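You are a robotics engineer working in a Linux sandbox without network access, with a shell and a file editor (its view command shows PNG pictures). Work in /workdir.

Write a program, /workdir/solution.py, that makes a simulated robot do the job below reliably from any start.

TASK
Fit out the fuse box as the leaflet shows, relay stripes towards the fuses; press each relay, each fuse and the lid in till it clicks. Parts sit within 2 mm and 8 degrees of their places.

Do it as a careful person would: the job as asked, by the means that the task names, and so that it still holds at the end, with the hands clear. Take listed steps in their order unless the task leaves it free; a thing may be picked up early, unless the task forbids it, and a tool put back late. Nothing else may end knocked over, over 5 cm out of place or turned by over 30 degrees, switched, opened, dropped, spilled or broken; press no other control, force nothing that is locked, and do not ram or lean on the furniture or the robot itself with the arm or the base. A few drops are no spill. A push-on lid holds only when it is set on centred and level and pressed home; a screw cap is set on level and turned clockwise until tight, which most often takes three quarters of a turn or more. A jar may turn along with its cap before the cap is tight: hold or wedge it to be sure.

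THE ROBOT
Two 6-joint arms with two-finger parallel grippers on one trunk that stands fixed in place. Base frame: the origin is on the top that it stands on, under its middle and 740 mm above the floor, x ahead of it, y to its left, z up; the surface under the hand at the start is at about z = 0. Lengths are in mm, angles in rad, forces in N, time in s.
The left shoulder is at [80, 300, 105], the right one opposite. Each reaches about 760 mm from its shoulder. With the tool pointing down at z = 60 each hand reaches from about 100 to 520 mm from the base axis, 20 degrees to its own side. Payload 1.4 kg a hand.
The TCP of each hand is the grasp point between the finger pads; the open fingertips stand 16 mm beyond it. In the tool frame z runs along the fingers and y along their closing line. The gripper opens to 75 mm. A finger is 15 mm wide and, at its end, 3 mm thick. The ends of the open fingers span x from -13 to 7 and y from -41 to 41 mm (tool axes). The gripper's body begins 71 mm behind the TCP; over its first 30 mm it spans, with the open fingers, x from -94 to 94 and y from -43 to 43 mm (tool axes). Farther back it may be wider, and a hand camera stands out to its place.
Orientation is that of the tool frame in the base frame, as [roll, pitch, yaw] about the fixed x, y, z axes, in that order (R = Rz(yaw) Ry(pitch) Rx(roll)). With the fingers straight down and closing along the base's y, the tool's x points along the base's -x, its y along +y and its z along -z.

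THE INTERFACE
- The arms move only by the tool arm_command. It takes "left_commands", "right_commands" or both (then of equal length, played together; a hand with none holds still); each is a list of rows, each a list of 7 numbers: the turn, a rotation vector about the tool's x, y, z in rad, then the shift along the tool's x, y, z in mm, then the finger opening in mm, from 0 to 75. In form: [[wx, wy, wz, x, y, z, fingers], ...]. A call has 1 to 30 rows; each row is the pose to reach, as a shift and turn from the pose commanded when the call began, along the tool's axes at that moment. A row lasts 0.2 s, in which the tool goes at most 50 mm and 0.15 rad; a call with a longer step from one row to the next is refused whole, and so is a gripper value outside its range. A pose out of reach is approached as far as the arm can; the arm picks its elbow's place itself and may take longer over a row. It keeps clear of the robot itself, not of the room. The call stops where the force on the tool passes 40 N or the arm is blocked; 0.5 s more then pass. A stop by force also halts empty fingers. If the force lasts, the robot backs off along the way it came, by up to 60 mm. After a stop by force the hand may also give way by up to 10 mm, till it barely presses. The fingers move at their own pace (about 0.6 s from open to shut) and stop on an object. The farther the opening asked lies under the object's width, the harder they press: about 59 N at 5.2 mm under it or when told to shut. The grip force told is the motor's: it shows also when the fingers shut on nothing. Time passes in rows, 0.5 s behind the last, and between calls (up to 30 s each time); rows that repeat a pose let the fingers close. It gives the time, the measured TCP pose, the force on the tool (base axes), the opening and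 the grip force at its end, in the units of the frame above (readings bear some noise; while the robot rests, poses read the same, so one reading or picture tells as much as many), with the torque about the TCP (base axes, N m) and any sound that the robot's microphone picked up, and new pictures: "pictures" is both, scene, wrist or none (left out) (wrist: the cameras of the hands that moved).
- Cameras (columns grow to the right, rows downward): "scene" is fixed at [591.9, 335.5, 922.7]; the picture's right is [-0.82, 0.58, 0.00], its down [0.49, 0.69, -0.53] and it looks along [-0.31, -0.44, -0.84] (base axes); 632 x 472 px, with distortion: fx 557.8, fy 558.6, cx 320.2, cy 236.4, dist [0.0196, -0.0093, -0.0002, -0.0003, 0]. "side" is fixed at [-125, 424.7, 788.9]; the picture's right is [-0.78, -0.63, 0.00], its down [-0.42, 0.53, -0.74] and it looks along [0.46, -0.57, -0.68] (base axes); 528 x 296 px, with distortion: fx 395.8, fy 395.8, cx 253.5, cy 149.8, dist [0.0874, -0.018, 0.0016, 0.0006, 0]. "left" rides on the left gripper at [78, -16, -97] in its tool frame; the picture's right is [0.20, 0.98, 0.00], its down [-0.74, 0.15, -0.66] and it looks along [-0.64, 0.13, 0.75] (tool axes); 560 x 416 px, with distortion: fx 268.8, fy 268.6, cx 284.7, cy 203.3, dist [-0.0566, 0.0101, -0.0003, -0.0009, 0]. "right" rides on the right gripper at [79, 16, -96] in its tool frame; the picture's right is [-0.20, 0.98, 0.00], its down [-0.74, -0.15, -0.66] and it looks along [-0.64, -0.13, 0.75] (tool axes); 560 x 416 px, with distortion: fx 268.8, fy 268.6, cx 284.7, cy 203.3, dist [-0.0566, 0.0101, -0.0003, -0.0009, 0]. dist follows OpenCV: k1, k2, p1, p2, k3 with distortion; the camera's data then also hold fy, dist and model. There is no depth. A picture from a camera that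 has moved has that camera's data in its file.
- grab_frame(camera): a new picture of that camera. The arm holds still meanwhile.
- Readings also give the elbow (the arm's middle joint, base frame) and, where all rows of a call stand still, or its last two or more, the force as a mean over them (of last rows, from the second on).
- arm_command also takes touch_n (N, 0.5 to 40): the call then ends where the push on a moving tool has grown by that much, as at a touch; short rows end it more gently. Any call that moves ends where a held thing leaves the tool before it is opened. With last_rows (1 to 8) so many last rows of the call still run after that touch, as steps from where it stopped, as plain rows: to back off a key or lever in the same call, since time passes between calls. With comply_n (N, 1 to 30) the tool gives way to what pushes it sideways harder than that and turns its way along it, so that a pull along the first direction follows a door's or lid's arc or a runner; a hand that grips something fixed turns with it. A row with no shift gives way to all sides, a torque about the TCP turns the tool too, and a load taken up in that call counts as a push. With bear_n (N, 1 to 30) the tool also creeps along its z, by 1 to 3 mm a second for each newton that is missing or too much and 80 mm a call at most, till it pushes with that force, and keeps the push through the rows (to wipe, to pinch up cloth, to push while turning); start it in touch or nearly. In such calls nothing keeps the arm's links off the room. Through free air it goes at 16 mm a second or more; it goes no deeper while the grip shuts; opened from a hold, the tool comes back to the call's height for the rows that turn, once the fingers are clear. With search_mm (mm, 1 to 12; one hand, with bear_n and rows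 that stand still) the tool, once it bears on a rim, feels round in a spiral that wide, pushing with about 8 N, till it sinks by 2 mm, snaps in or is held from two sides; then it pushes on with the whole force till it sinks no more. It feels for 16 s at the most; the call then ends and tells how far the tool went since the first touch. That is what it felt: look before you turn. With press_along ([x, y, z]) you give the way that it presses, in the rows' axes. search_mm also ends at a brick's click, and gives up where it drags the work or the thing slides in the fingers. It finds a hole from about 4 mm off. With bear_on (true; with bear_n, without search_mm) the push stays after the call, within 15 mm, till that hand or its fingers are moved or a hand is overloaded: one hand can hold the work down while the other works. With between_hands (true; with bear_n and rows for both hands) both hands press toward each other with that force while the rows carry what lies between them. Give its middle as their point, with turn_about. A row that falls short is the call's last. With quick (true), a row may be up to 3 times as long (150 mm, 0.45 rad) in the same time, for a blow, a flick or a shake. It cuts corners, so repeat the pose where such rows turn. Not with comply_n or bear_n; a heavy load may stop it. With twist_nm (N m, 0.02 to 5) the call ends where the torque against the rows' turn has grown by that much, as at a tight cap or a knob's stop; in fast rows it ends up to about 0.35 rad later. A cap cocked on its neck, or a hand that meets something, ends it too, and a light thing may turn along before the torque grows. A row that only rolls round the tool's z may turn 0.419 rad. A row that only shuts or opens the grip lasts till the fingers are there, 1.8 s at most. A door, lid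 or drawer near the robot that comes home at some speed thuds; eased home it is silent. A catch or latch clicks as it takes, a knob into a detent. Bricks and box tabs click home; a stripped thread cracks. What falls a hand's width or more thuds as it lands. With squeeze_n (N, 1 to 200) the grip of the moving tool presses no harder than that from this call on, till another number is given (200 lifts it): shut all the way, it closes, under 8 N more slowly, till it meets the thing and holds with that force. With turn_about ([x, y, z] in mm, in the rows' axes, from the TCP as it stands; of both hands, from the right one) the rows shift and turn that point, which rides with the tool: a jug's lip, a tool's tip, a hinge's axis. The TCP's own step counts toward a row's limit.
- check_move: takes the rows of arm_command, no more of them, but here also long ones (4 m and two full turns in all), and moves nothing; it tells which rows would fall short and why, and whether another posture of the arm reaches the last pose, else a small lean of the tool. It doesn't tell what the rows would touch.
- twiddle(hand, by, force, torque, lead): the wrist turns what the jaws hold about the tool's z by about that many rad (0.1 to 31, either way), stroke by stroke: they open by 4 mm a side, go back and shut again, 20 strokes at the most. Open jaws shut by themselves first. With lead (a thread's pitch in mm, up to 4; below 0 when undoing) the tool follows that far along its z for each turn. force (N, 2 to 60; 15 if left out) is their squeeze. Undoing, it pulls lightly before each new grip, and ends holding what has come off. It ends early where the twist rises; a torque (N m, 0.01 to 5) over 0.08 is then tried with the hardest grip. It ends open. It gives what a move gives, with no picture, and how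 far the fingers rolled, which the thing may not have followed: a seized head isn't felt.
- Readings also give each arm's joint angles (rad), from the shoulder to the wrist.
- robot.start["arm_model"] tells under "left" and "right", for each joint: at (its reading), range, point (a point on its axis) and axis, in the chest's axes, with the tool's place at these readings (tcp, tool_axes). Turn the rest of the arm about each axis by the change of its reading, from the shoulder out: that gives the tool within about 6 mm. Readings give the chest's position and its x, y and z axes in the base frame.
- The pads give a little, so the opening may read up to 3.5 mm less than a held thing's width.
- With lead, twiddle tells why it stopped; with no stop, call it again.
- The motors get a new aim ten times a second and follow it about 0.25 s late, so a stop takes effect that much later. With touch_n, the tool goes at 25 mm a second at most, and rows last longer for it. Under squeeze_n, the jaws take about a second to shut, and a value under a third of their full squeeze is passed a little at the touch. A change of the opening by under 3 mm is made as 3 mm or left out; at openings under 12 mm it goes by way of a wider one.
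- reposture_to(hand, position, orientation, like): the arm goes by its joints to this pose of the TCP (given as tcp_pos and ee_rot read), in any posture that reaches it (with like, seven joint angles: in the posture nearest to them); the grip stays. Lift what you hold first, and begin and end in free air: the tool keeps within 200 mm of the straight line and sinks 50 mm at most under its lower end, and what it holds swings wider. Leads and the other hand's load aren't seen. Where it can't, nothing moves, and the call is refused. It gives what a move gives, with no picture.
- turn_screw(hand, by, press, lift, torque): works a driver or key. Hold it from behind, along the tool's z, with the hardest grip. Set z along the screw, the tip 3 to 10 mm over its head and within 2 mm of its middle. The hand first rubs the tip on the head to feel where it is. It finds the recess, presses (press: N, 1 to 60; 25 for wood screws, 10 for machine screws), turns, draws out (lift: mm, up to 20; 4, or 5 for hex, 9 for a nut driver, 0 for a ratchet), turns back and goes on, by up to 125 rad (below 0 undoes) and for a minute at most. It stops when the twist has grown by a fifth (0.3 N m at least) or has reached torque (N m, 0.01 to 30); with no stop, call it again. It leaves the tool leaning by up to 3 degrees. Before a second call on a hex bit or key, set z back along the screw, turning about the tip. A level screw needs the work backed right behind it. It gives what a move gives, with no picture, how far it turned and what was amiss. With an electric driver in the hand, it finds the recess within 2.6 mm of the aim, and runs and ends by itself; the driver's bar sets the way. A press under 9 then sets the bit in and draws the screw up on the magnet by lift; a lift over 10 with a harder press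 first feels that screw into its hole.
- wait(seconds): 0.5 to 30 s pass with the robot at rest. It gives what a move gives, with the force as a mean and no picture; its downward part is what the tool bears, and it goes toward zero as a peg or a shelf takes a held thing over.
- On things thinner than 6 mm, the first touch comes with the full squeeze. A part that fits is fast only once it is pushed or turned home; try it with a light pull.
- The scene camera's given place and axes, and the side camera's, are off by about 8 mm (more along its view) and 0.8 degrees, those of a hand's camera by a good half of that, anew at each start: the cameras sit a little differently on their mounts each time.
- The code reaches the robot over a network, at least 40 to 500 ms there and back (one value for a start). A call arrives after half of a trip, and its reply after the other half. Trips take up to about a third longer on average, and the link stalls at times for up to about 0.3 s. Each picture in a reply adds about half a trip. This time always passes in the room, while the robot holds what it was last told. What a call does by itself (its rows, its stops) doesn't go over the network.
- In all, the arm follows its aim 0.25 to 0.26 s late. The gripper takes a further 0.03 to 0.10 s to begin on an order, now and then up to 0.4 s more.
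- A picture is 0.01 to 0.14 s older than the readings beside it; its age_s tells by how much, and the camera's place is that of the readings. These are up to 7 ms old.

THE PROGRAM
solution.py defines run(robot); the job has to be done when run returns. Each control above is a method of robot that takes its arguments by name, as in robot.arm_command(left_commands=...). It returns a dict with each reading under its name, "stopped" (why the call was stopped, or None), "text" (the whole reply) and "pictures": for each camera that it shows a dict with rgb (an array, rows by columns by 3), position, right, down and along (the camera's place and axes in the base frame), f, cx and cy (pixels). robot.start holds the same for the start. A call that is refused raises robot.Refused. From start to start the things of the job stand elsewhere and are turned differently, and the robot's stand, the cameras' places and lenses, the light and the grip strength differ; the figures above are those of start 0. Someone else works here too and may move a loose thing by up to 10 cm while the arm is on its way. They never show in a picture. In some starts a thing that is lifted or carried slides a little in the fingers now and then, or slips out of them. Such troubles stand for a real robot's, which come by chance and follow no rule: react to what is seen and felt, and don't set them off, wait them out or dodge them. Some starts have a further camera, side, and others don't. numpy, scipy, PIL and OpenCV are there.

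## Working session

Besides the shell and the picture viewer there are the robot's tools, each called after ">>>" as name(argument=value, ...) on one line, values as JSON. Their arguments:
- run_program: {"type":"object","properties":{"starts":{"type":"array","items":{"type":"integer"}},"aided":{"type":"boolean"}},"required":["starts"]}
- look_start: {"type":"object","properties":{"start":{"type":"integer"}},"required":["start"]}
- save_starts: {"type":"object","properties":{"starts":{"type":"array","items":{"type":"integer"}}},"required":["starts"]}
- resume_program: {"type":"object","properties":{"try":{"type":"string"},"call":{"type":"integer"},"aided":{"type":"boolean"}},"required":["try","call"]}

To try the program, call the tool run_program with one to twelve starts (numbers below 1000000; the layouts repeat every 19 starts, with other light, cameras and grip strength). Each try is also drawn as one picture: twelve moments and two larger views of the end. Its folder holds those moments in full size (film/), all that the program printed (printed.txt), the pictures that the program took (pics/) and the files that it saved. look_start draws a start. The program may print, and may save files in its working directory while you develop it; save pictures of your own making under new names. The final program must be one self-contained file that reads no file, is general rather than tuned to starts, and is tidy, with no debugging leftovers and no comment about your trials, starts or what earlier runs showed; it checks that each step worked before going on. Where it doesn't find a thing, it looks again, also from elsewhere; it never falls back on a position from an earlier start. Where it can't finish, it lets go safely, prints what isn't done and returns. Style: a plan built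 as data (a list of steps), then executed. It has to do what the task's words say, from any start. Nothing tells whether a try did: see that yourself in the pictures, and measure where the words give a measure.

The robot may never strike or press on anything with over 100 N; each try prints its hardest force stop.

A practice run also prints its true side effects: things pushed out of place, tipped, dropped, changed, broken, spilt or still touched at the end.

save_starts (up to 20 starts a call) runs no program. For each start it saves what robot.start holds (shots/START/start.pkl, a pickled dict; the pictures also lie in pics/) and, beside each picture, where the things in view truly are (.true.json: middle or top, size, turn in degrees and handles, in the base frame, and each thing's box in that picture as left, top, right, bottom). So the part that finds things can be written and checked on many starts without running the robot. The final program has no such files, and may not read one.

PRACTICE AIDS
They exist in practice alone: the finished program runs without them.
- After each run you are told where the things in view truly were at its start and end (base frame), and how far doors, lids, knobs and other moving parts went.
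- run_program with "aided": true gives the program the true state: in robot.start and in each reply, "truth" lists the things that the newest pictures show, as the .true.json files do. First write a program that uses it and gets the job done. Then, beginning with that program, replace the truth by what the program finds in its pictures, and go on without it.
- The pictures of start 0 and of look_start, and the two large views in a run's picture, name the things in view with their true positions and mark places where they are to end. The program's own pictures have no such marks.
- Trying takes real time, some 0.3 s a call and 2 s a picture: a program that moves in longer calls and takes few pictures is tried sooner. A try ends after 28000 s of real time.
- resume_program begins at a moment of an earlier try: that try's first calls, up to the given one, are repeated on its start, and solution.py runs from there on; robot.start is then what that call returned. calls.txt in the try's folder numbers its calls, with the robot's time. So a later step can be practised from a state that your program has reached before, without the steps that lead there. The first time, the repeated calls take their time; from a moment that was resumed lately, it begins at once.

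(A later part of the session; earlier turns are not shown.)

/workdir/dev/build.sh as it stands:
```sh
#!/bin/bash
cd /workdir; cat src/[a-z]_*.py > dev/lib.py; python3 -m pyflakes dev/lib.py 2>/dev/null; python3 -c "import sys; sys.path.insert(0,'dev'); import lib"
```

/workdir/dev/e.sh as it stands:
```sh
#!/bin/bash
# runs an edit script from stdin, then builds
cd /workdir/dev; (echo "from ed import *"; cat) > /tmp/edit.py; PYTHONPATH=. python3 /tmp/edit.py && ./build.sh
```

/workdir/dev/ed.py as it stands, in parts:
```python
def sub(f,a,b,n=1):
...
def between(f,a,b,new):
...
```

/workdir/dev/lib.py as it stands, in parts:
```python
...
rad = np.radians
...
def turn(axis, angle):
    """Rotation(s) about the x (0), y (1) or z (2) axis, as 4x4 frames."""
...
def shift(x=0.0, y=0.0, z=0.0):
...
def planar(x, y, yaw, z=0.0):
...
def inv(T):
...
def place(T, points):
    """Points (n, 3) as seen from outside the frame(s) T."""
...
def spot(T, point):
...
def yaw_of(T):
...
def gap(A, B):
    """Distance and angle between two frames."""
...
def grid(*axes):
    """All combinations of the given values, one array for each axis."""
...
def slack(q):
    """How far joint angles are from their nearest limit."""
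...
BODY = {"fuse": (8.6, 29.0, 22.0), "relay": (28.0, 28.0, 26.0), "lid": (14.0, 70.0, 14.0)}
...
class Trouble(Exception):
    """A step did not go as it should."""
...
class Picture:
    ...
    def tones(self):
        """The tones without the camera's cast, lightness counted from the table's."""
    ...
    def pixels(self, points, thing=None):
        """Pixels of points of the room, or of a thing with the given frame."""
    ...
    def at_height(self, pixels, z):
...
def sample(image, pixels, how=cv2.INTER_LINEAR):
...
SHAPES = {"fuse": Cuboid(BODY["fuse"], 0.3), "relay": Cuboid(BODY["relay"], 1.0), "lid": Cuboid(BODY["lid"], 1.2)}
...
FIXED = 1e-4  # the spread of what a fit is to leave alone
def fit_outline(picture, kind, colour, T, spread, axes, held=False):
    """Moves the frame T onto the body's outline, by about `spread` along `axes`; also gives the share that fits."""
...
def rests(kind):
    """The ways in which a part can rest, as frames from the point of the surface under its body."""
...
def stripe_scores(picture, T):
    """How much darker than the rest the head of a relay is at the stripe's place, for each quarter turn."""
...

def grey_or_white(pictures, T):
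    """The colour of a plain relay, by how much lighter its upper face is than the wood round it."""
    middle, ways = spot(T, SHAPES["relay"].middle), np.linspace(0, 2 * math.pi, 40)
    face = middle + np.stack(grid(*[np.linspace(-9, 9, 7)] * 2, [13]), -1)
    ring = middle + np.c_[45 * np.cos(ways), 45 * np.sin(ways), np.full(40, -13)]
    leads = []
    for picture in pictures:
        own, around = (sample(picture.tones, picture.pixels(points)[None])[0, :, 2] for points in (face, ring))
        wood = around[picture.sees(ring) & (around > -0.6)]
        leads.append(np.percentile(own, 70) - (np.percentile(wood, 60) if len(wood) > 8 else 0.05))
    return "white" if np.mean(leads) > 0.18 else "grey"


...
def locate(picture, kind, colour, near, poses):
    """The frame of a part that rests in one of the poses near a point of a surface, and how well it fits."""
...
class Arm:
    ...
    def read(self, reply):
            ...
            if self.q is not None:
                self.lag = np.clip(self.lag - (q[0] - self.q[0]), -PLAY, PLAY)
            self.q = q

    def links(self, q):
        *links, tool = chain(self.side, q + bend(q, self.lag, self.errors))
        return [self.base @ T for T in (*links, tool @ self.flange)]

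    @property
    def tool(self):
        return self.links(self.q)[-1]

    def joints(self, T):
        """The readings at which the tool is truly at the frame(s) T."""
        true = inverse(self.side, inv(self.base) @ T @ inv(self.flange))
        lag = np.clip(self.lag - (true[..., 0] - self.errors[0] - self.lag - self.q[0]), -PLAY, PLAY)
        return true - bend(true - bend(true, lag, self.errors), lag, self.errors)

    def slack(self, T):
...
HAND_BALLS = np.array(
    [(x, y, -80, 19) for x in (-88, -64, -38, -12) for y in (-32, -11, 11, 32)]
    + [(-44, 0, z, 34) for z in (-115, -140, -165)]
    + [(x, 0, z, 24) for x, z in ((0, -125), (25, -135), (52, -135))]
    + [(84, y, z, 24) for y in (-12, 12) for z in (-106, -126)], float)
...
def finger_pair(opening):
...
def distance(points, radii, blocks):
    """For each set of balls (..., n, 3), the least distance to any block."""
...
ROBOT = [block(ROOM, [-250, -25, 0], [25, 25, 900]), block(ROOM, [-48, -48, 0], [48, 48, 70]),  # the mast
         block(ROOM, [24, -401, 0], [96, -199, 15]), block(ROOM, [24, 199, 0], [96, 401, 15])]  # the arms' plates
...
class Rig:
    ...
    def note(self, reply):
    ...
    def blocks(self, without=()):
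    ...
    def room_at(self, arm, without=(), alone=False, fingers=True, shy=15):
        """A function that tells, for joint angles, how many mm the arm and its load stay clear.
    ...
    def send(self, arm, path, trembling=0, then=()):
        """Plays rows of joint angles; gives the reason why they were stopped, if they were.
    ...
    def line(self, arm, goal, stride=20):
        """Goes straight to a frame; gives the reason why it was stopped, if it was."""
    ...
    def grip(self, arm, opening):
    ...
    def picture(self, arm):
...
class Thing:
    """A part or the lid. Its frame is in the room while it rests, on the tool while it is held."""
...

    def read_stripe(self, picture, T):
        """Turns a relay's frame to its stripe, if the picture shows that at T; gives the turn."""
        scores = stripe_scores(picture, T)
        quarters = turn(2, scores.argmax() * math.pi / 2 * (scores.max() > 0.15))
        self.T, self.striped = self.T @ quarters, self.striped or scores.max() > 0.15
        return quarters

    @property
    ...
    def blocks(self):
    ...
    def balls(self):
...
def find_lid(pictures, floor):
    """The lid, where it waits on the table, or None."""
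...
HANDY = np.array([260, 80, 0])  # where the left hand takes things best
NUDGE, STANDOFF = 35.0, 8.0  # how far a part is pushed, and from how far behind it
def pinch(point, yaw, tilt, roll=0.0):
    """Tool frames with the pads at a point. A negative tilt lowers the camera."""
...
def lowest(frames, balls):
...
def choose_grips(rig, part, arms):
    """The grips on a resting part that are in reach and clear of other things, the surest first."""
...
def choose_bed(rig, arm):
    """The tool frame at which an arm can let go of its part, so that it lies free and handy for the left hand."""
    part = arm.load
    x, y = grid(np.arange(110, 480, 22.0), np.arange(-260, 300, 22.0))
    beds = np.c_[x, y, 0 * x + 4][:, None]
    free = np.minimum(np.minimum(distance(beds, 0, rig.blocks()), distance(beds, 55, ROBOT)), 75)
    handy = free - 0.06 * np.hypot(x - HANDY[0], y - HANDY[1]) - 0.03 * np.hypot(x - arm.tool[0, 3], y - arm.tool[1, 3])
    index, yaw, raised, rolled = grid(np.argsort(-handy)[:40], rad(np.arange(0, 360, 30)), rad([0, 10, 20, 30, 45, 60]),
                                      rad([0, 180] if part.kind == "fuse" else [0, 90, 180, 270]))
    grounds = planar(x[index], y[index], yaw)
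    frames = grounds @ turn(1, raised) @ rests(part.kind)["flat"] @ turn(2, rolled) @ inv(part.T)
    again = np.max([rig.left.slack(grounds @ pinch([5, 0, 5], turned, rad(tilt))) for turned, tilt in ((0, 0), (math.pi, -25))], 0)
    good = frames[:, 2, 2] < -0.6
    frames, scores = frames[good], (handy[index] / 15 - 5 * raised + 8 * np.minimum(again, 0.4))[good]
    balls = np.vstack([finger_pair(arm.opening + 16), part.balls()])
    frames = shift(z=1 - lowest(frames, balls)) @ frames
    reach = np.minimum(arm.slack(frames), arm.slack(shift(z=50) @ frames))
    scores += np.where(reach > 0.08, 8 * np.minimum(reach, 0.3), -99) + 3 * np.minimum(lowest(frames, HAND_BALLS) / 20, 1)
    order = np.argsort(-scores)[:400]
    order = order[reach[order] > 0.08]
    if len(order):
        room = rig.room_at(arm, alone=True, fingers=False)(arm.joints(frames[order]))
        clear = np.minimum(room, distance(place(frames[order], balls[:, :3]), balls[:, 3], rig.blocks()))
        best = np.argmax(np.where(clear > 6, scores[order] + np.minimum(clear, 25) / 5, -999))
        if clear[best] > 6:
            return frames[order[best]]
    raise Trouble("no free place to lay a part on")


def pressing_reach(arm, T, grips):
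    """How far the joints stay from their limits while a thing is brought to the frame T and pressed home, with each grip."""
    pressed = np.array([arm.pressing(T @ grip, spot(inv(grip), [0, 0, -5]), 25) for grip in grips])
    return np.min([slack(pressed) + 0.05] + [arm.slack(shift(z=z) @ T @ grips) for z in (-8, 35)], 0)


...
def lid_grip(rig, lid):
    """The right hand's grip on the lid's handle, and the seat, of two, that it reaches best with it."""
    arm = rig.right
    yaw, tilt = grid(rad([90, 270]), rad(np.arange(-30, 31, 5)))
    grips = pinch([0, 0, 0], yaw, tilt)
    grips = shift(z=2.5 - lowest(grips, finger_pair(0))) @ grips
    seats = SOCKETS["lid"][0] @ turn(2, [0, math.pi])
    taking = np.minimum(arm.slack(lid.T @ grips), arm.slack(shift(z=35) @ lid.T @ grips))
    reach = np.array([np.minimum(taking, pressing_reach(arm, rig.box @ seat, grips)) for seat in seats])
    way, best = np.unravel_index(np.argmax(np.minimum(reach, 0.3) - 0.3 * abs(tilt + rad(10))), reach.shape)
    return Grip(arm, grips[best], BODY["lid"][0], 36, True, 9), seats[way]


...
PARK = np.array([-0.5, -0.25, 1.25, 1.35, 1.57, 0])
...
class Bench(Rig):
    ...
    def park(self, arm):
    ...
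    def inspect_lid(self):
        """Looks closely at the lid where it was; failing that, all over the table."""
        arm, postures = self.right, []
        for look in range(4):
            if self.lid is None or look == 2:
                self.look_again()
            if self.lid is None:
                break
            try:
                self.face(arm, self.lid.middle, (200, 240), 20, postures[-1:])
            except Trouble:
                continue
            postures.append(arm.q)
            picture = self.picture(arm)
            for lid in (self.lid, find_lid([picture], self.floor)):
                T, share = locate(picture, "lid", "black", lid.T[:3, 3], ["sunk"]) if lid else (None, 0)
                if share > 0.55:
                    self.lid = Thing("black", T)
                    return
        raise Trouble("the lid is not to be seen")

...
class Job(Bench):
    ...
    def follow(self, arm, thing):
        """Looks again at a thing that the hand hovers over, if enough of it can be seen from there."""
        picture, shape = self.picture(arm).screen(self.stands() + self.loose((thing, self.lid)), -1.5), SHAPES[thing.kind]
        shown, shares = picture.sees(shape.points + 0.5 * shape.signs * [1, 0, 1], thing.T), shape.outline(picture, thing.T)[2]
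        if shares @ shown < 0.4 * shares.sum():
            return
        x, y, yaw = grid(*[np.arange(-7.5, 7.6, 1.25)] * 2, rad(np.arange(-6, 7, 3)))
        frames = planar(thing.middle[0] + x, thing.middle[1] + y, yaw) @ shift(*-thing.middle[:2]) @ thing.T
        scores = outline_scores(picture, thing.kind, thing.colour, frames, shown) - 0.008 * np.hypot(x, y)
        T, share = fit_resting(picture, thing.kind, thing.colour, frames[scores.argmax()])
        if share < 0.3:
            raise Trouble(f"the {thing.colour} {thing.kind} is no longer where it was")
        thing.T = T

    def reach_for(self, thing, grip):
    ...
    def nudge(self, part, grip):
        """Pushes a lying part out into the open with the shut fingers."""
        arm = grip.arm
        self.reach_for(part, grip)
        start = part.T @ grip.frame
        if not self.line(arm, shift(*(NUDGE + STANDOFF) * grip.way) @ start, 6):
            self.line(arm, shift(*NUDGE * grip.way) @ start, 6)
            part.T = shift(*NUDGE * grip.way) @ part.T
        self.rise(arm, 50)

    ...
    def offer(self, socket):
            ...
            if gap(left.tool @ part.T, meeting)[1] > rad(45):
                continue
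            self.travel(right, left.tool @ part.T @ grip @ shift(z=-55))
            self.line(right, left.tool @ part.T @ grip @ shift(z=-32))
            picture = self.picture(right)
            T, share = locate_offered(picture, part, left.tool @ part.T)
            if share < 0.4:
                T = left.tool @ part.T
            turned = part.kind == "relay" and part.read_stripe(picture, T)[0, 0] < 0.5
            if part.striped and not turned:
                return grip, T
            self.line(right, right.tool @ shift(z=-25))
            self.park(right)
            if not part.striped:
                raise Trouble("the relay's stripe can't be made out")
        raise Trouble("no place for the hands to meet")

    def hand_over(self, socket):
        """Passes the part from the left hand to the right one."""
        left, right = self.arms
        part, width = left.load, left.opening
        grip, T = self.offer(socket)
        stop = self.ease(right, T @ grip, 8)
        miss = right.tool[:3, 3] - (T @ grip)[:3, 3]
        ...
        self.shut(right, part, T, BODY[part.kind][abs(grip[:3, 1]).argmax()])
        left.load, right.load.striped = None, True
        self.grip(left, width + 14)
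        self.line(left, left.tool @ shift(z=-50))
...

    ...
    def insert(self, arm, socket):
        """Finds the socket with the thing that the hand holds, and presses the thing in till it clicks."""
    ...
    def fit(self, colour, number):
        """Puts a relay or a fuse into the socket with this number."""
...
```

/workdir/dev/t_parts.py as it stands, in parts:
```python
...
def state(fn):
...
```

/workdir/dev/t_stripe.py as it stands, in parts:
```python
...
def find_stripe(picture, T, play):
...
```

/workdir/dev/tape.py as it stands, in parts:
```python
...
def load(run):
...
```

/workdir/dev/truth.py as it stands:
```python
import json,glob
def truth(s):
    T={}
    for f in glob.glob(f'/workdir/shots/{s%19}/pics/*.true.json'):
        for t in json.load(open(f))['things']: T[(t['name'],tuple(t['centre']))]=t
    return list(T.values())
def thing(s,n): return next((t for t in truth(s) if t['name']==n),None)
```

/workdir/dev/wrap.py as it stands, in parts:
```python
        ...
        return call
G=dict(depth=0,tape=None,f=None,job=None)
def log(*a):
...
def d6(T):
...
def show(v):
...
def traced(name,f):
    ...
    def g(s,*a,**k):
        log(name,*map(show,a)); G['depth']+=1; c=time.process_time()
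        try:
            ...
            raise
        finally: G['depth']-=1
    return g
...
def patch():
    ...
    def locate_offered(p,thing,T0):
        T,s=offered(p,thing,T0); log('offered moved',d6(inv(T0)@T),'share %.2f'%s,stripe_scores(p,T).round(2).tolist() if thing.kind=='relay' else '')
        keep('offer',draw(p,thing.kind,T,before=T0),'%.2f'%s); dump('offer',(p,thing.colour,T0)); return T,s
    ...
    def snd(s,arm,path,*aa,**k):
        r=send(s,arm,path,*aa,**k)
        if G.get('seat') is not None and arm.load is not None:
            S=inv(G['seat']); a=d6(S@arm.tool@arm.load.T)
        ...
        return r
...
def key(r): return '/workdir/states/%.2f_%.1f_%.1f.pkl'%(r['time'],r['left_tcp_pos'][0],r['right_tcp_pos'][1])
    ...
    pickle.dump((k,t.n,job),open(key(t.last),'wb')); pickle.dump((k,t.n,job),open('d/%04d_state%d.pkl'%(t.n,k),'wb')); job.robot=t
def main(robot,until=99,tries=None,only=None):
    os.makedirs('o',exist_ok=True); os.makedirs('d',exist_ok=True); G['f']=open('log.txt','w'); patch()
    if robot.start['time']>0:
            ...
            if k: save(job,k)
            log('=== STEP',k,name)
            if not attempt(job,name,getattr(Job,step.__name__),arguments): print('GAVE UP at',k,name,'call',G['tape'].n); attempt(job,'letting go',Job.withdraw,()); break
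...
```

View /workdir/v/a.png

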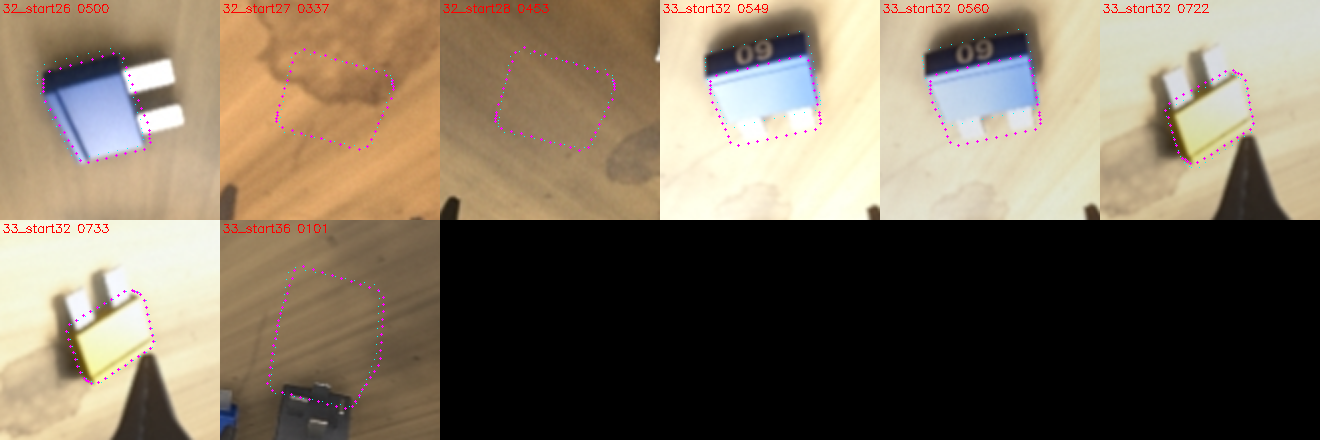

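```bash
cd /workdir; dev/e.sh <<'E'
sub('j_job','''        if share < 0.3:
            raise Trouble(f"the {thing.colour} {thing.kind} is no longer where it was")
        thing.T = T
''','''        if share < 0.15:
            raise Trouble(f"the {thing.colour} {thing.kind} is no longer where it was")
        if share > 0.42:  # in a glare, the earlier look is the better one
            thing.T = T
''')
sub('j_job','''        start = part.T @ grip.frame
        if not self.line(arm, shift(*(NUDGE + STANDOFF) * grip.way) @ start, 6):
''','''        start = shift(z=-4) @ part.T @ grip.frame  # so that they brush the table
        if not (self.line(arm, start, 6) or self.line(arm, shift(*(NUDGE + STANDOFF) * grip.way) @ start, 6)):
''')
sub('j_job','''            turned = part.kind == "relay" and part.read_stripe(picture, T)[0, 0] < 0.5
            if part.striped and not turned:
                return grip, T
            self.line(right, right.tool @ shift(z=-25))
            self.park(right)
            if not part.striped:
                raise Trouble("the relay's stripe can't be made out")
''','''            seen = find_stripe(picture, T) if part.kind == "relay" else T
            if seen is not None and gap(seen, T)[1] < rad(45):
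                return grip, seen
            self.line(right, right.tool @ shift(z=-35))
            self.park(right)
            if seen is None:
                raise Trouble("the relay's stripe can't be made out")
            part.T, part.striped = part.T @ turn(2, yaw_of(inv(T) @ seen)), True
''')
sub('j_job','''        left.load, right.load.striped = None, True
''','''        left.load, right.load.striped = None, True
''')
between('g_scene','    def read_stripe','    @property\n    def middle','''    def read_stripe(self, picture, T):
        """Turns a relay's frame to its stripe, if the picture shows that at T."""
        scores = stripe_scores(picture, T)
        if scores.max() > 0.15:
            self.T, self.striped = self.T @ turn(2, scores.argmax() * math.pi / 2), True

''')
sub('c_thing','''def grey_or_white(''','''def find_stripe(picture, T):
    """The true frame of a relay whose head is seen from close by near the frame T, or None if its stripe doesn't show."""
    x, y, quarters = grid(np.arange(-1.5, 1.6, 0.5), np.arange(-6, 6.1, 0.4), np.arange(4))
    frames = picture.pose @ shift(x, y) @ inv(picture.pose) @ T @ turn(2, quarters * math.pi / 2)

    def light(xs, ys):
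        points = np.stack(grid(xs, ys, [BODY["relay"][2]]), -1)
        return sample(picture.tones[..., 2], picture.pixels(points, frames)).mean(1)

    bar = np.max([light([x - 2, x, x + 2], [-10.5, -8.5]) for x in (-7, 0, 7)], 0)
    ends = np.min([light([x], [-10.5, -9.5, -8.5]) for x in (-12.4, 12.4)], 0) - bar
    beside = np.min([light([x - 3, x, x + 3], [-5, -3]) for x in (-5, 5)], 0) - bar
    letters = light(np.arange(-8, 9, 2), [2, 4]) - bar
    scores = np.min([beside, 2 * ends, 3 * letters], 0) + 0.2 * ends
    second, best = np.sort(scores.reshape(-1, 4).max(0))[-2:]
    return frames[scores.argmax()] if best > max(0.18, second + 0.12) else None


def grey_or_white(''')
between('h_plan','''    order = np.argsort(-scores)[:400]''','''def pressing_reach''','''    order = np.argsort(-scores)[:600]
    order = order[reach[order] > 0.08]
    if len(order):
        room = rig.room_at(arm, alone=True, fingers=False)(arm.joints(frames[order]))
        clear = np.minimum(room, distance(place(frames[order], balls[:, :3]), balls[:, 3], rig.blocks()))
        order = order[np.argsort(-(scores[order] + np.minimum(clear, 25) / 5) + 999 * (clear < 6))[:(clear >= 6).sum()]]
    if not len(order):
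        raise Trouble("no free place to lay a part on")
    firsts = np.sort(np.unique(grounds[order].round(2), axis=0, return_index=True)[1])
    for k in order[firsts[:25]]:
        grips = choose_grips(rig, Thing(part.colour, grounds[k] @ rests(part.kind)["flat"]), [rig.left])
        if sum(grip.ready and grip.score > 4.5 for grip in grips) > 5:
            return frames[k]
    return frames[order[0]]


''')
sub('h_plan','''    frames, scores = frames[good], (handy[index] / 15 - 5 * raised + 8 * np.minimum(again, 0.4))[good]
''','''    frames, grounds = frames[good], grounds[good]
    scores = (handy[index] / 15 - 5 * raised + 8 * np.minimum(again, 0.4))[good]
    scores += np.random.default_rng(rig.routes).normal(0, 0.1, len(scores))
''')
sub('dev/wrap.py',"stripe_scores(p,T).round(2).tolist() if thing.kind=='relay' else ''","(lambda F: 'NO STRIPE' if F is None else d6(inv(T)@F))(find_stripe(p,T)) if thing.kind=='relay' else ''")
E
cat dev/t_grips.py; cat dev/ed.py
```

```text
import sys,pickle,glob; sys.path.insert(0,'/workdir/dev')
from lib import *
import truth,json,time
np.set_printoptions(precision=0,suppress=True,linewidth=200)
class R: 
    start=None
def world(s):
    R.start=pickle.load(open(f'/workdir/shots/{s}/start.pkl','rb')); job=Job(R); job.surveyed=True
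    for a in job.arms: a.q=PARK.copy()
    T=truth.truth(s); b=truth.thing(s,'fuse box'); job.boxes=[planar(*b['centre'][:2],rad(b['yaw']),50)]
    h=truth.thing(s,'fuse and relay board'); job.holder=planar(*h['centre'][:2],rad(h['yaw']+90)) if h else HOLD[s]
    l=truth.thing(s,'clear lid'); job.lid=Thing('black',planar(*l['centre'][:2],rad(l['yaw']+90),57))
    # the leaflet from the scene picture
    st=R.start['pictures']; pics=[Picture(st[k]) for k in st if k in('scene','side')]
    job.leaflet=LEAF.get(s)
    for t in T:
        c,k=(t['name'].split()+[''])[:2]
        if k not in('fuse','relay') or t['name'].count(' ')>1: continue
        C=np.array(t['centre'],float)
        if t['tilt']<20: F=planar(*C[:2],rad(t['yaw']-90*0),20)
        else:
            F=planar(*C[:2],rad(t['yaw']))@rests(k)['flat']; F=shift(*(C-spot(F,[0,0,(BODY[k][2]-PINS[k])/2]))*[1,1,0])@F
        if t['tilt']<20 and k=='fuse': F=planar(*C[:2],rad(t['yaw']),20)
        job.parts.append(Thing(c,F))
    return job
LEAF={};HOLD={}
for f in sorted(glob.glob('/workdir/runs/03*/d/*state1.pkl')):
    LEAF[int(f.split('/')[-3].split('start')[1])%19]=(j:=pickle.load(open(f,'rb'))[2]).leaflet; HOLD[int(f.split('/')[-3].split('start')[1])%19]=j.holder
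if __name__=='__main__':
  for s in range(19):
    job=world(s); out=[]
    if s not in LEAF: job.leaflet=planar(526,job.box[1,3]-25,0)
    for p in job.parts:
        g=choose_grips(job,p,job.arms)
        if not g or g[0].score<1.5:
            c=time.process_time(); N=choose_nudges(job,p); c=time.process_time()-c; after=''
            if N:
                T=p.T; p.T=shift(*NUDGE*N[0].way)@T; h=choose_grips(job,p,job.arms); p.T=T; after='%s way %s clear %.1f -> %.1f'%(N[0].arm.name,N[0].way[:2]*10,N[0].score,h[0].score if h else -9)
            out.append('\n      %s %s %s n%d s%.1f | %d %s cpu %.1f'%(p.colour,p.middle,g[0].arm.name if g else '',len(g),g[0].score if g else -9,len(N),after,c))
    print(s,len(job.parts),*out)
def sub(f,a,b,n=1):
    f='/workdir/'+(f if '/' in f else 'src/'+f.replace('.py','')+'.py'); s=open(f).read(); assert s.count(a)>=1,(f,a); open(f,'w').write(s.replace(a,b) if n==0 else s.replace(a,b,n))
def between(f,a,b,new):
    f='/workdir/'+(f if '/' in f else 'src/'+f.replace('.py','')+'.py'); s=open(f).read(); i=s.index(a); j=s.index(b,i+1) if b else len(s); open(f,'w').write(s[:i]+new+s[j:])
```

```bash
cd /workdir; dev/e.sh <<'E'
between('h_plan','def choose_bed','def pressing_reach','''def beds(rig, arm):
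    """Tool frames at which an arm can let go of its part, and the ground under the part, the handiest first."""
    part, blocks = arm.load, rig.blocks()
    x, y = grid(np.arange(110, 480, 22.0), np.arange(-260, 300, 22.0))
    points = np.c_[x, y, 0 * x + 4][:, None]
    free = np.minimum(np.minimum(distance(points, 0, blocks), distance(points, 55, ROBOT)), 75)
    handy = free - 0.06 * np.hypot(x - HANDY[0], y - HANDY[1]) - 0.03 * np.hypot(x - arm.tool[0, 3], y - arm.tool[1, 3])
    index, yaw, raised, rolled = grid(np.argsort(-handy)[:40], rad(np.arange(0, 360, 30)), rad([0, 10, 20, 30, 45, 60]),
                                      rad([0, 180] if part.kind == "fuse" else [0, 90, 180, 270]))
    grounds = planar(x[index], y[index], yaw)
    frames = grounds @ turn(1, raised) @ rests(part.kind)["flat"] @ turn(2, rolled) @ inv(part.T)
    good = frames[:, 2, 2] < -0.6
    frames, grounds, scores = frames[good], grounds[good], (handy[index] / 15 - 5 * raised)[good]
    balls = np.vstack([finger_pair(arm.opening + 16), part.balls()])
    frames = shift(z=1 - lowest(frames, balls)) @ frames
    reach = np.minimum(arm.slack(frames), arm.slack(shift(z=50) @ frames))
    again = [rig.left.slack(grounds @ pinch([5, 0, 5], turned, rad(tilt))) for turned, tilt in ((0, 0), (math.pi, -25))]
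    scores += 8 * np.minimum(reach, 0.3) + 8 * np.minimum(np.max(again, 0), 0.4)
    scores += 3 * np.minimum(lowest(frames, HAND_BALLS) / 20, 1)
    scores += np.random.default_rng(rig.routes).normal(0, 0.1, len(scores))
    order = [k for k in np.argsort(-scores) if reach[k] > 0.08][:600]
    frames, grounds, scores = frames[order], grounds[order], scores[order]
    room = rig.room_at(arm, alone=True, fingers=False)(arm.joints(frames))
    clear = np.minimum(room, distance(place(frames, balls[:, :3]), balls[:, 3], blocks))
    order = [k for k in np.argsort(-scores - np.minimum(clear, 25) / 5) if clear[k] > 6]
    return frames[order], grounds[order]


def choose_bed(rig, arm):
    """The first of the beds from which the left hand could take the part to pass it on, else the very first."""
    frames, grounds = beds(rig, arm)
    if not len(frames):
        raise Trouble("no free place to lay a part on")
    for k in np.sort(np.unique(grounds, axis=0, return_index=True)[1])[:25]:
        grips = choose_grips(rig, Thing(arm.load.colour, grounds[k] @ rests(arm.load.kind)["flat"]), [rig.left])
        if sum(grip.ready and grip.score > 4.5 for grip in grips) > 5:
            return frames[k]
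    return frames[0]


''')
E
cat > dev/t_bed.py <<'E'
import sys,pickle,glob,time
sys.path.insert(0,'/workdir/dev')
from wrap import *
import lib
cg=lib.choose_grips; cnt=[0]
def c2(*a): cnt[0]+=1; return cg(*a)
for f in sorted(glob.glob('/workdir/runs/03[23]*/d/*state[19].pkl')):
    k,n,job=pickle.load(open(f,'rb')); job.upset=False; out=[]; seen=set()
    for a in job.arms: a.q=PARK.copy(); a.load=None
    for p in list(job.parts):
        g=[x for x in cg(job,p,job.arms)]
        if not g or any(x.ready and x.score>2 for x in g): continue
        g=g[0]; a=g.arm; key=(a.name,p.kind,round(abs(p.T[2,2])))
        if key in seen: continue
        seen.add(key)
        job.parts.remove(p); a.load=Thing(p.colour,inv(g.frame)); a.opening=g.width; a.jaws=0; a.q=a.joints(shift(z=55)@p.T@g.frame)
        cnt[0]=0; lib.choose_grips=c2; c=time.process_time()
        try: B=choose_bed(job,a); out.append('%s%s%d:%d(%.1fs)'%(a.name[0],p.kind[0],key[2],cnt[0],time.process_time()-c))
        except Trouble as e: out.append('%s%s FAIL'%(a.name[0],p.kind[0]))
        lib.choose_grips=cg; a.load=None; a.q=PARK.copy(); a.jaws=a.opening=75; job.parts.append(p)
    print(f[14:25],k,*out,flush=True)
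E
python3 dev/t_bed.py
```

```text
032_start19 1 rf0:4(0.3s) lr1:1(0.2s) lr0:2(0.2s) lf0:1(0.1s) lf1:1(0.1s) rr0:1(0.2s)
032_start19 9 lf1:1(0.1s) lf0:1(0.1s)
032_start21 1 lf0:12(0.6s) lr1:1(0.2s) lr0:2(0.2s) lf1:7(0.4s)
032_start21 9 lf0:7(0.3s) lf1:2(0.1s)
032_start22 1 lf1:1(0.1s) lr0:3(0.2s) lr1:1(0.2s) lf0:9(0.4s)
032_start22 9 lf1:1(0.1s)
032_start24 1 rf0:25(0.7s) lf1:1(0.1s) lr1:1(0.2s)
032_start25 1 lf0:25(0.8s) lf1:1(0.1s) lr1:1(0.2s) lr0:2(0.2s)
032_start25 9 lf0:2(0.2s) lf1:2(0.1s)
032_start26 1 rf0:3(0.2s) lf1:1(0.1s) lf0:2(0.2s) lr1:1(0.2s) lr0:1(0.2s)
032_start26 9 lf0:1(0.1s) lf1:1(0.1s)
032_start27 1 rf0:3(0.2s) lf1:1(0.1s) lr1:1(0.2s) lf0:2(0.2s)
032_start27 9 lf0:3(0.2s) lf1:1(0.1s)
032_start28 1 lf0:1(0.2s) rf0:4(0.3s) lr1:1(0.2s) lf1:1(0.2s)
032_start28 9 lf1:1(0.1s) lf0:1(0.1s)
033_start29 1 rf0:16(0.7s) lr1:1(0.2s) lf0:5(0.3s) lf1:1(0.1s)
033_start29 9 rf0:1(0.1s) lf1:1(0.1s)
033_start30 1 lr1:1(0.2s) lr0:1(0.2s) lf0:1(0.1s) lf1:1(0.1s)
033_start30 9 lf0:1(0.1s) lf1:1(0.1s)
033_start31 1 lf0:1(0.1s) lr0:1(0.1s) lf1:2(0.2s) lr1:1(0.2s)
033_start31 9 lf1:1(0.1s) lf0:3(0.2s)
033_start32 1 lf1:7(0.4s) rf0:7(0.3s) lr1:1(0.2s) lf0:1(0.1s)
033_start32 9 lf1:18(0.6s) lf0:2(0.1s)
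033_start33 1 lr1:1(0.2s) lf1:2(0.2s) lr0:1(0.2s)
033_start33 9 lf1:1(0.1s)
033_start34 1 rf0:4(0.2s) lr1:1(0.2s) lf1:1(0.1s) lf0:5(0.3s) lr0:1(0.1s)
033_start34 9 lf0:2(0.1s) lf1:1(0.1s)
033_start35 1 lf0:10(0.4s) lf1:11(0.5s) rf0:25(0.8s) lr0:3(0.2s) lr1:5(0.3s)
033_start35 9 lf0:25(0.7s) lf1:25(0.7s)
033_start36 1 lf1:1(0.1s) lr0:1(0.2s) lr1:1(0.2s)
033_start36 9 lf1:2(0.1s)
033_start37 1 lr1:1(0.2s) lf1:11(0.5s) lr0:1(0.1s) lf0:5(0.3s)
033_start37 9 lf0:6(0.2s) lf1:6(0.3s)
```

```bash
cd /workdir; dev/e.sh <<'E'
sub('h_plan','return_index=True)[1])[:25]','return_index=True)[1])[:60]')
E
grep -h '!!' runs/0*/log.txt | grep -v check | sed -E 's/^ *[0-9]+ +[0-9.]+ +//; s/[0-9.]+/N/g' | cut -c1-140 | sort | uniq -c | sort -rn; grep -h TROUBLE runs/03[23]*/log.txt | sed -E 's/^ *[0-9]+ +[0-9.]+ +//; s/[0-9.]+/N/g' | cut -c1-120 | sort | uniq -c | sort -rn; grep -H ' held ' runs/03[23]*/log.txt | python3 -c "
import sys,re,numpy as np
for l in sys.stdin:
    m=re.search(r'moved \[([^\]]*)\] share ([0-9.]+)',l); v=np.array(m[1].split(),float)
    if np.linalg.norm(v[3:])>3.5: print(re.sub(' +',' ',l.strip())[5:150])
" | head -40
```

```text
    257 !! arm_command stopped: None heard: snap
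      4 !! arm_command stopped: stopped in row N (right hand): the force on the tool passed its limit at N N (the readings are from after the stop);
      2 !! right hand out of reach, approached as far as the arm can row N (row N: joint N at its end (N is at the shoulder); short by N mm and N ra
    225 TROUBLE no place to look from
      4 TROUBLE the socket can't be made out
      4 TROUBLE the orange fuse is no longer where it was
      4 TROUBLE the fingers can't get at the green fuse
      3 TROUBLE no free way
      2 TROUBLE the yellow fuse is no longer where it was
      2 TROUBLE the relay's stripe can't be made out
      2 TROUBLE no white relay is to be seen
      1 TROUBLE the yellow fuse doesn't come to lie handily
      1 TROUBLE the right hand didn't get round the part
      1 TROUBLE the red fuse is no longer where it was
      1 TROUBLE the grey relay is no longer where it was
      1 TROUBLE the fingers shut to N mm on the blue fuse
      1 TROUBLE the fingers met something above the teal relay
      1 TROUBLE the blue fuse is no longer where it was
      1 TROUBLE no grey relay is to be seen
      1 TROUBLE a move was refused: row N steps farther than a row can; nothing moved
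032_start22/log.txt: 903 1798.2 held green moved [-0. 0. 0. 3.9 0.1 2.7] share 0.63 at [176.8 98.8 56.4] true green fuse [180. 104. 59.]
032_start27/log.txt: 312 657.6 held teal moved [ 0. 0. -0. -3.4 -0.2 -2.3] share 0.85 at [195.4 7. 106.6] true teal relay [197. 11. 104.]
033_start34/log.txt: 359 706.3 held red moved [-0. 0. -0. -3. -0.1 -2.1] share 0.63 at [231.3 13.7 96.6] true red fuse [237. 17. 93.]
```

```bash
cd /workdir; cat > dev/replay.py <<'E'
"""Pictures of a run, rebuilt from its tape and states."""
import sys,pickle,glob,json
sys.path.insert(0,'/workdir/dev')
from wrap import *
class Run:
    def __init__(s,name):
        s.R=glob.glob('/workdir/runs/'+name+'*')[0]+'/'; s.tape={}
        with open(s.R+'tape.pkl','rb') as f:
            while True:
                try: r=pickle.load(f)
                except EOFError: break
                s.tape[r[0]]=r
        fs=sorted(glob.glob(s.R+'pics/*png'),key=lambda f:int(f.split('/')[-1].split('_')[0])); fs=[f for f in fs if '/000_' not in f]
        s.pics=dict(zip([c for c in s.tape if s.tape[c][1]=='grab_frame'],fs))
        s.log=open(s.R+'log.txt').read().splitlines()
    def job(s,call):
        f=[f for f in sorted(glob.glob(s.R+'d/*state*.pkl')) if int(f.split('/')[-1][:4])<=call][-1]
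        k,n,job=pickle.load(open(f,'rb')); job.robot=s; job.upset=False
        for c in range(n+1,call+1):
            if 'left_tcp_pos' in s.tape[c][3]: job.note(s.tape[c][3])
        return job
    def grab_frame(s,camera):
        f=s.pics[s.call]; d=json.load(open(f[:-3]+'json')); d['rgb']=cv2.imread(f)[...,::-1].copy(); return {'pictures':{camera:d}}
    def picture(s,call,job=None):
        job=job or s.job(call); s.call=call; arm=getattr(job,s.tape[call][2]['camera']); arm.casts=arm.casts[:22]
        return job,job.picture(arm)
    def truth(s,call):
        return next(s.tape[c][3]['truth'] for c in range(call,0,-1) if s.tape[c][3].get('truth'))
E
cat > /tmp/t.py <<'E'
import sys; sys.path.insert(0,'/workdir/dev')
from replay import *
for R in sorted(glob.glob('/workdir/runs/03[23]*')):
    r=Run(R.split('/')[-1]); c=[int(l.split()[0]) for l in r.log if 'inspect_lid' in l]
    if not c: continue
    c=min(k for k in r.pics if k>c[0]); job,p=r.picture(c)
    t=[t for t in r.truth(c) if t['name']=='clear lid'][0]; out=[]
    lid=find_lid([p],job.floor)
    if lid is None: print(R[-11:],'no lid'); continue
    for z in (57,66,48):
        near=np.r_[p.at_height(p.pixels([lid.middle]),z+7)[0,:2],z]
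        T,s=locate(p,'lid','black',near,['sunk'])
        for _ in range(2): T,s2=fit_outline(p,'lid','black',T,[FIXED,FIXED,.1,4,4,6],shift(*SHAPES['lid'].middle))
        out.append('%.2f %.2f %s'%(s,s2,T[:3,3]-[*t['centre'][:2],57]))
    print(R[-11:],*out,sep=' | ',flush=True)
E
python3 /tmp/t.py
```

```text
032_start19 | 0.90 0.93 [-0.1  1.9 -3.5] | 0.79 0.78 [-1.6  2.7  3.2] | 0.87 0.93 [-0.1  1.8 -3.6]
032_start21 | 0.94 0.94 [-1.  -1.2 -0.9] | 0.69 0.94 [-1.1 -1.1 -0.6] | 0.80 0.94 [-0.9 -1.2 -1.1]
032_start22 | 0.99 0.99 [ 0.1 -0.4 -2.3] | 0.78 0.99 [ 0.1 -0.2 -1.8] | 0.86 0.99 [ 0.1 -0.4 -2.5]
032_start26 | 0.97 1.00 [ 0.7  0.9 -2.4] | 0.77 1.00 [ 0.6  0.8 -2.3] | 0.86 0.97 [ 0.7  0.9 -2.5]
032_start27 | 0.77 0.77 [ 0.   0.8 -1.9] | 0.57 0.75 [-0.   0.8 -1.6] | 0.75 0.77 [ 0.   0.8 -1.9]
033_start29 no lid
033_start30 | 0.98 0.97 [-1.7 -0.5 -2.6] | 0.77 0.97 [-1.6 -0.4 -2.3] | 0.89 0.97 [-1.7 -0.5 -2.8]
033_start31 | 0.94 0.95 [ 0.4  0.6 -2.6] | 0.78 0.95 [ 0.3  0.6 -2.2] | 0.86 0.95 [ 0.4  0.6 -2.7]
033_start32 | 0.56 0.53 [ 0.6 -2.8 -1.8] | 0.44 0.44 [-2.8 -5.1  8.9] | 0.49 0.83 [  1.5  -4.3 -29.5]
033_start33 | 0.87 0.87 [-2.   0.4 -1.5] | 0.77 0.87 [-2.   0.5 -1.3] | 1.00 1.00 [-1.3 -1.7 -9.2]
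033_start34 | 1.00 1.00 [-0.6 -0.2 -0.1] | 0.74 1.00 [-0.6 -0.2 -0.1] | 0.97 1.00 [-0.6 -0.2 -0.5]
033_start35 | 0.66 0.61 [-1.  -2.1 -0.1] | 0.46 0.57 [-0.9 -1.4 -1.1] | 0.78 0.78 [-1.6 -0.8 -8.8]
033_start36 | 0.95 1.00 [ 0.7 -0.9 -7.4] | 0.66 0.97 [ 0.7 -0.9 -7.2] | 1.00 1.00 [ 0.7 -0.9 -7.6]
033_start37 | 0.91 0.95 [-0.2  0.4 -2.8] | 0.76 0.95 [-0.2  0.5 -2.6] | 0.86 0.95 [-0.2  0.5 -2.7]
```

```bash
cd /workdir; dev/e.sh <<'E'
sub('h_plan','shift(z=2.5 - lowest(grips, finger_pair(0)))','shift(z=1.5 - lowest(grips, finger_pair(0)))')
between('i_bench','''            for lid in (self.lid, find_lid([picture], self.floor)):''','''        raise Trouble("the lid is not''','''            guesses = [lid.T[:3, 3] for lid in (self.lid, find_lid([picture], self.floor)) if lid is not None]
            T, share = max((locate(picture, "lid", "black", near, ["sunk"]) for near in guesses), key=lambda fit: fit[1])
            if share > 0.45:
                self.lid = Thing("black", T)
                return
''')
sub('dev/wrap.py',"G=dict(depth=0,","G=dict(drops={},step=0,stack=[],depth=0,")
sub('dev/wrap.py',"G['depth']+=1; c=time.process_time()","G['depth']+=1; G['stack'].append(name); G['sends']=0")
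sub('dev/wrap.py',"finally: G['depth']-=1","finally: G['depth']-=1; G['stack'].pop()")
sub('dev/wrap.py',"""        r=send(s,arm,path,*aa,**k)
""","""        want=G['drops'].get(G['step'])
        if want and arm.load is not None and arm.jaws==0 and len(path)>2 and G['stack'][-1:]==[want[0]]:
            G['sends']+=1
            if G['sends']==want[1]:
                del G['drops'][G['step']]; n=max(1,int(len(path)*want[2])); send(s,arm,path[:n])
                log('!! INJECTED DROP',want,arm.name,arm.load.colour,spot(arm.tool@arm.load.T,SHAPES[arm.load.kind].middle))
                arm.jaws=arm.opening+12; send(s,arm,path[n-1:n]); arm.jaws=0; send(s,arm,np.tile(path[n-1],(3,1))); arm.aim=None
                return 'the held thing left the tool'
        r=send(s,arm,path,*aa,**k)
""")
sub('dev/wrap.py',"def main(robot,until=99,tries=None,only=None):\n","""def main(robot,until=99,tries=None,only=None,drops=0):
    rnd=np.random.default_rng(int(np.asarray(robot.start['pictures']['scene']['rgb']).sum())) if drops else None
    for k in (rnd.choice(np.arange(1,13),drops,replace=False) if drops else ()):
        G['drops'][int(k)]=[('pick',1,rnd.uniform(.5,1)),('offer',1,rnd.uniform(.2,1)),('hover',1,rnd.uniform(.1,1)),('hover',2,rnd.uniform(0,.3))][rnd.choice(4,p=[.25,.3,.3,.15])]
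""")
sub('dev/wrap.py',"            log('=== STEP',k,name)","            log('=== STEP',k,name); G['step']=k")
E
cat > solution.py <<'E'
import sys
sys.path.insert(0,'/workdir/dev')
import wrap
def run(robot): wrap.main(robot,tries=5,drops=2)
E
python3 - <<'E'
import sys,pickle,glob
sys.path.insert(0,'/workdir/dev')
from wrap import *
k,n,job=pickle.load(open(glob.glob('/workdir/runs/033_start36/d/*state1.pkl')[0],'rb'))
a=job.right; print(a.joints(np.zeros((0,4,4))).shape, job.room_at(a,alone=True,fingers=False)(np.zeros((0,6))).shape)
E
df -h /workdir | tail -1; du -sh runs
```

```text
(0, 6) (0,)
/dev/vda        252G  7.4G   74G  10% /
5.7G	runs
```

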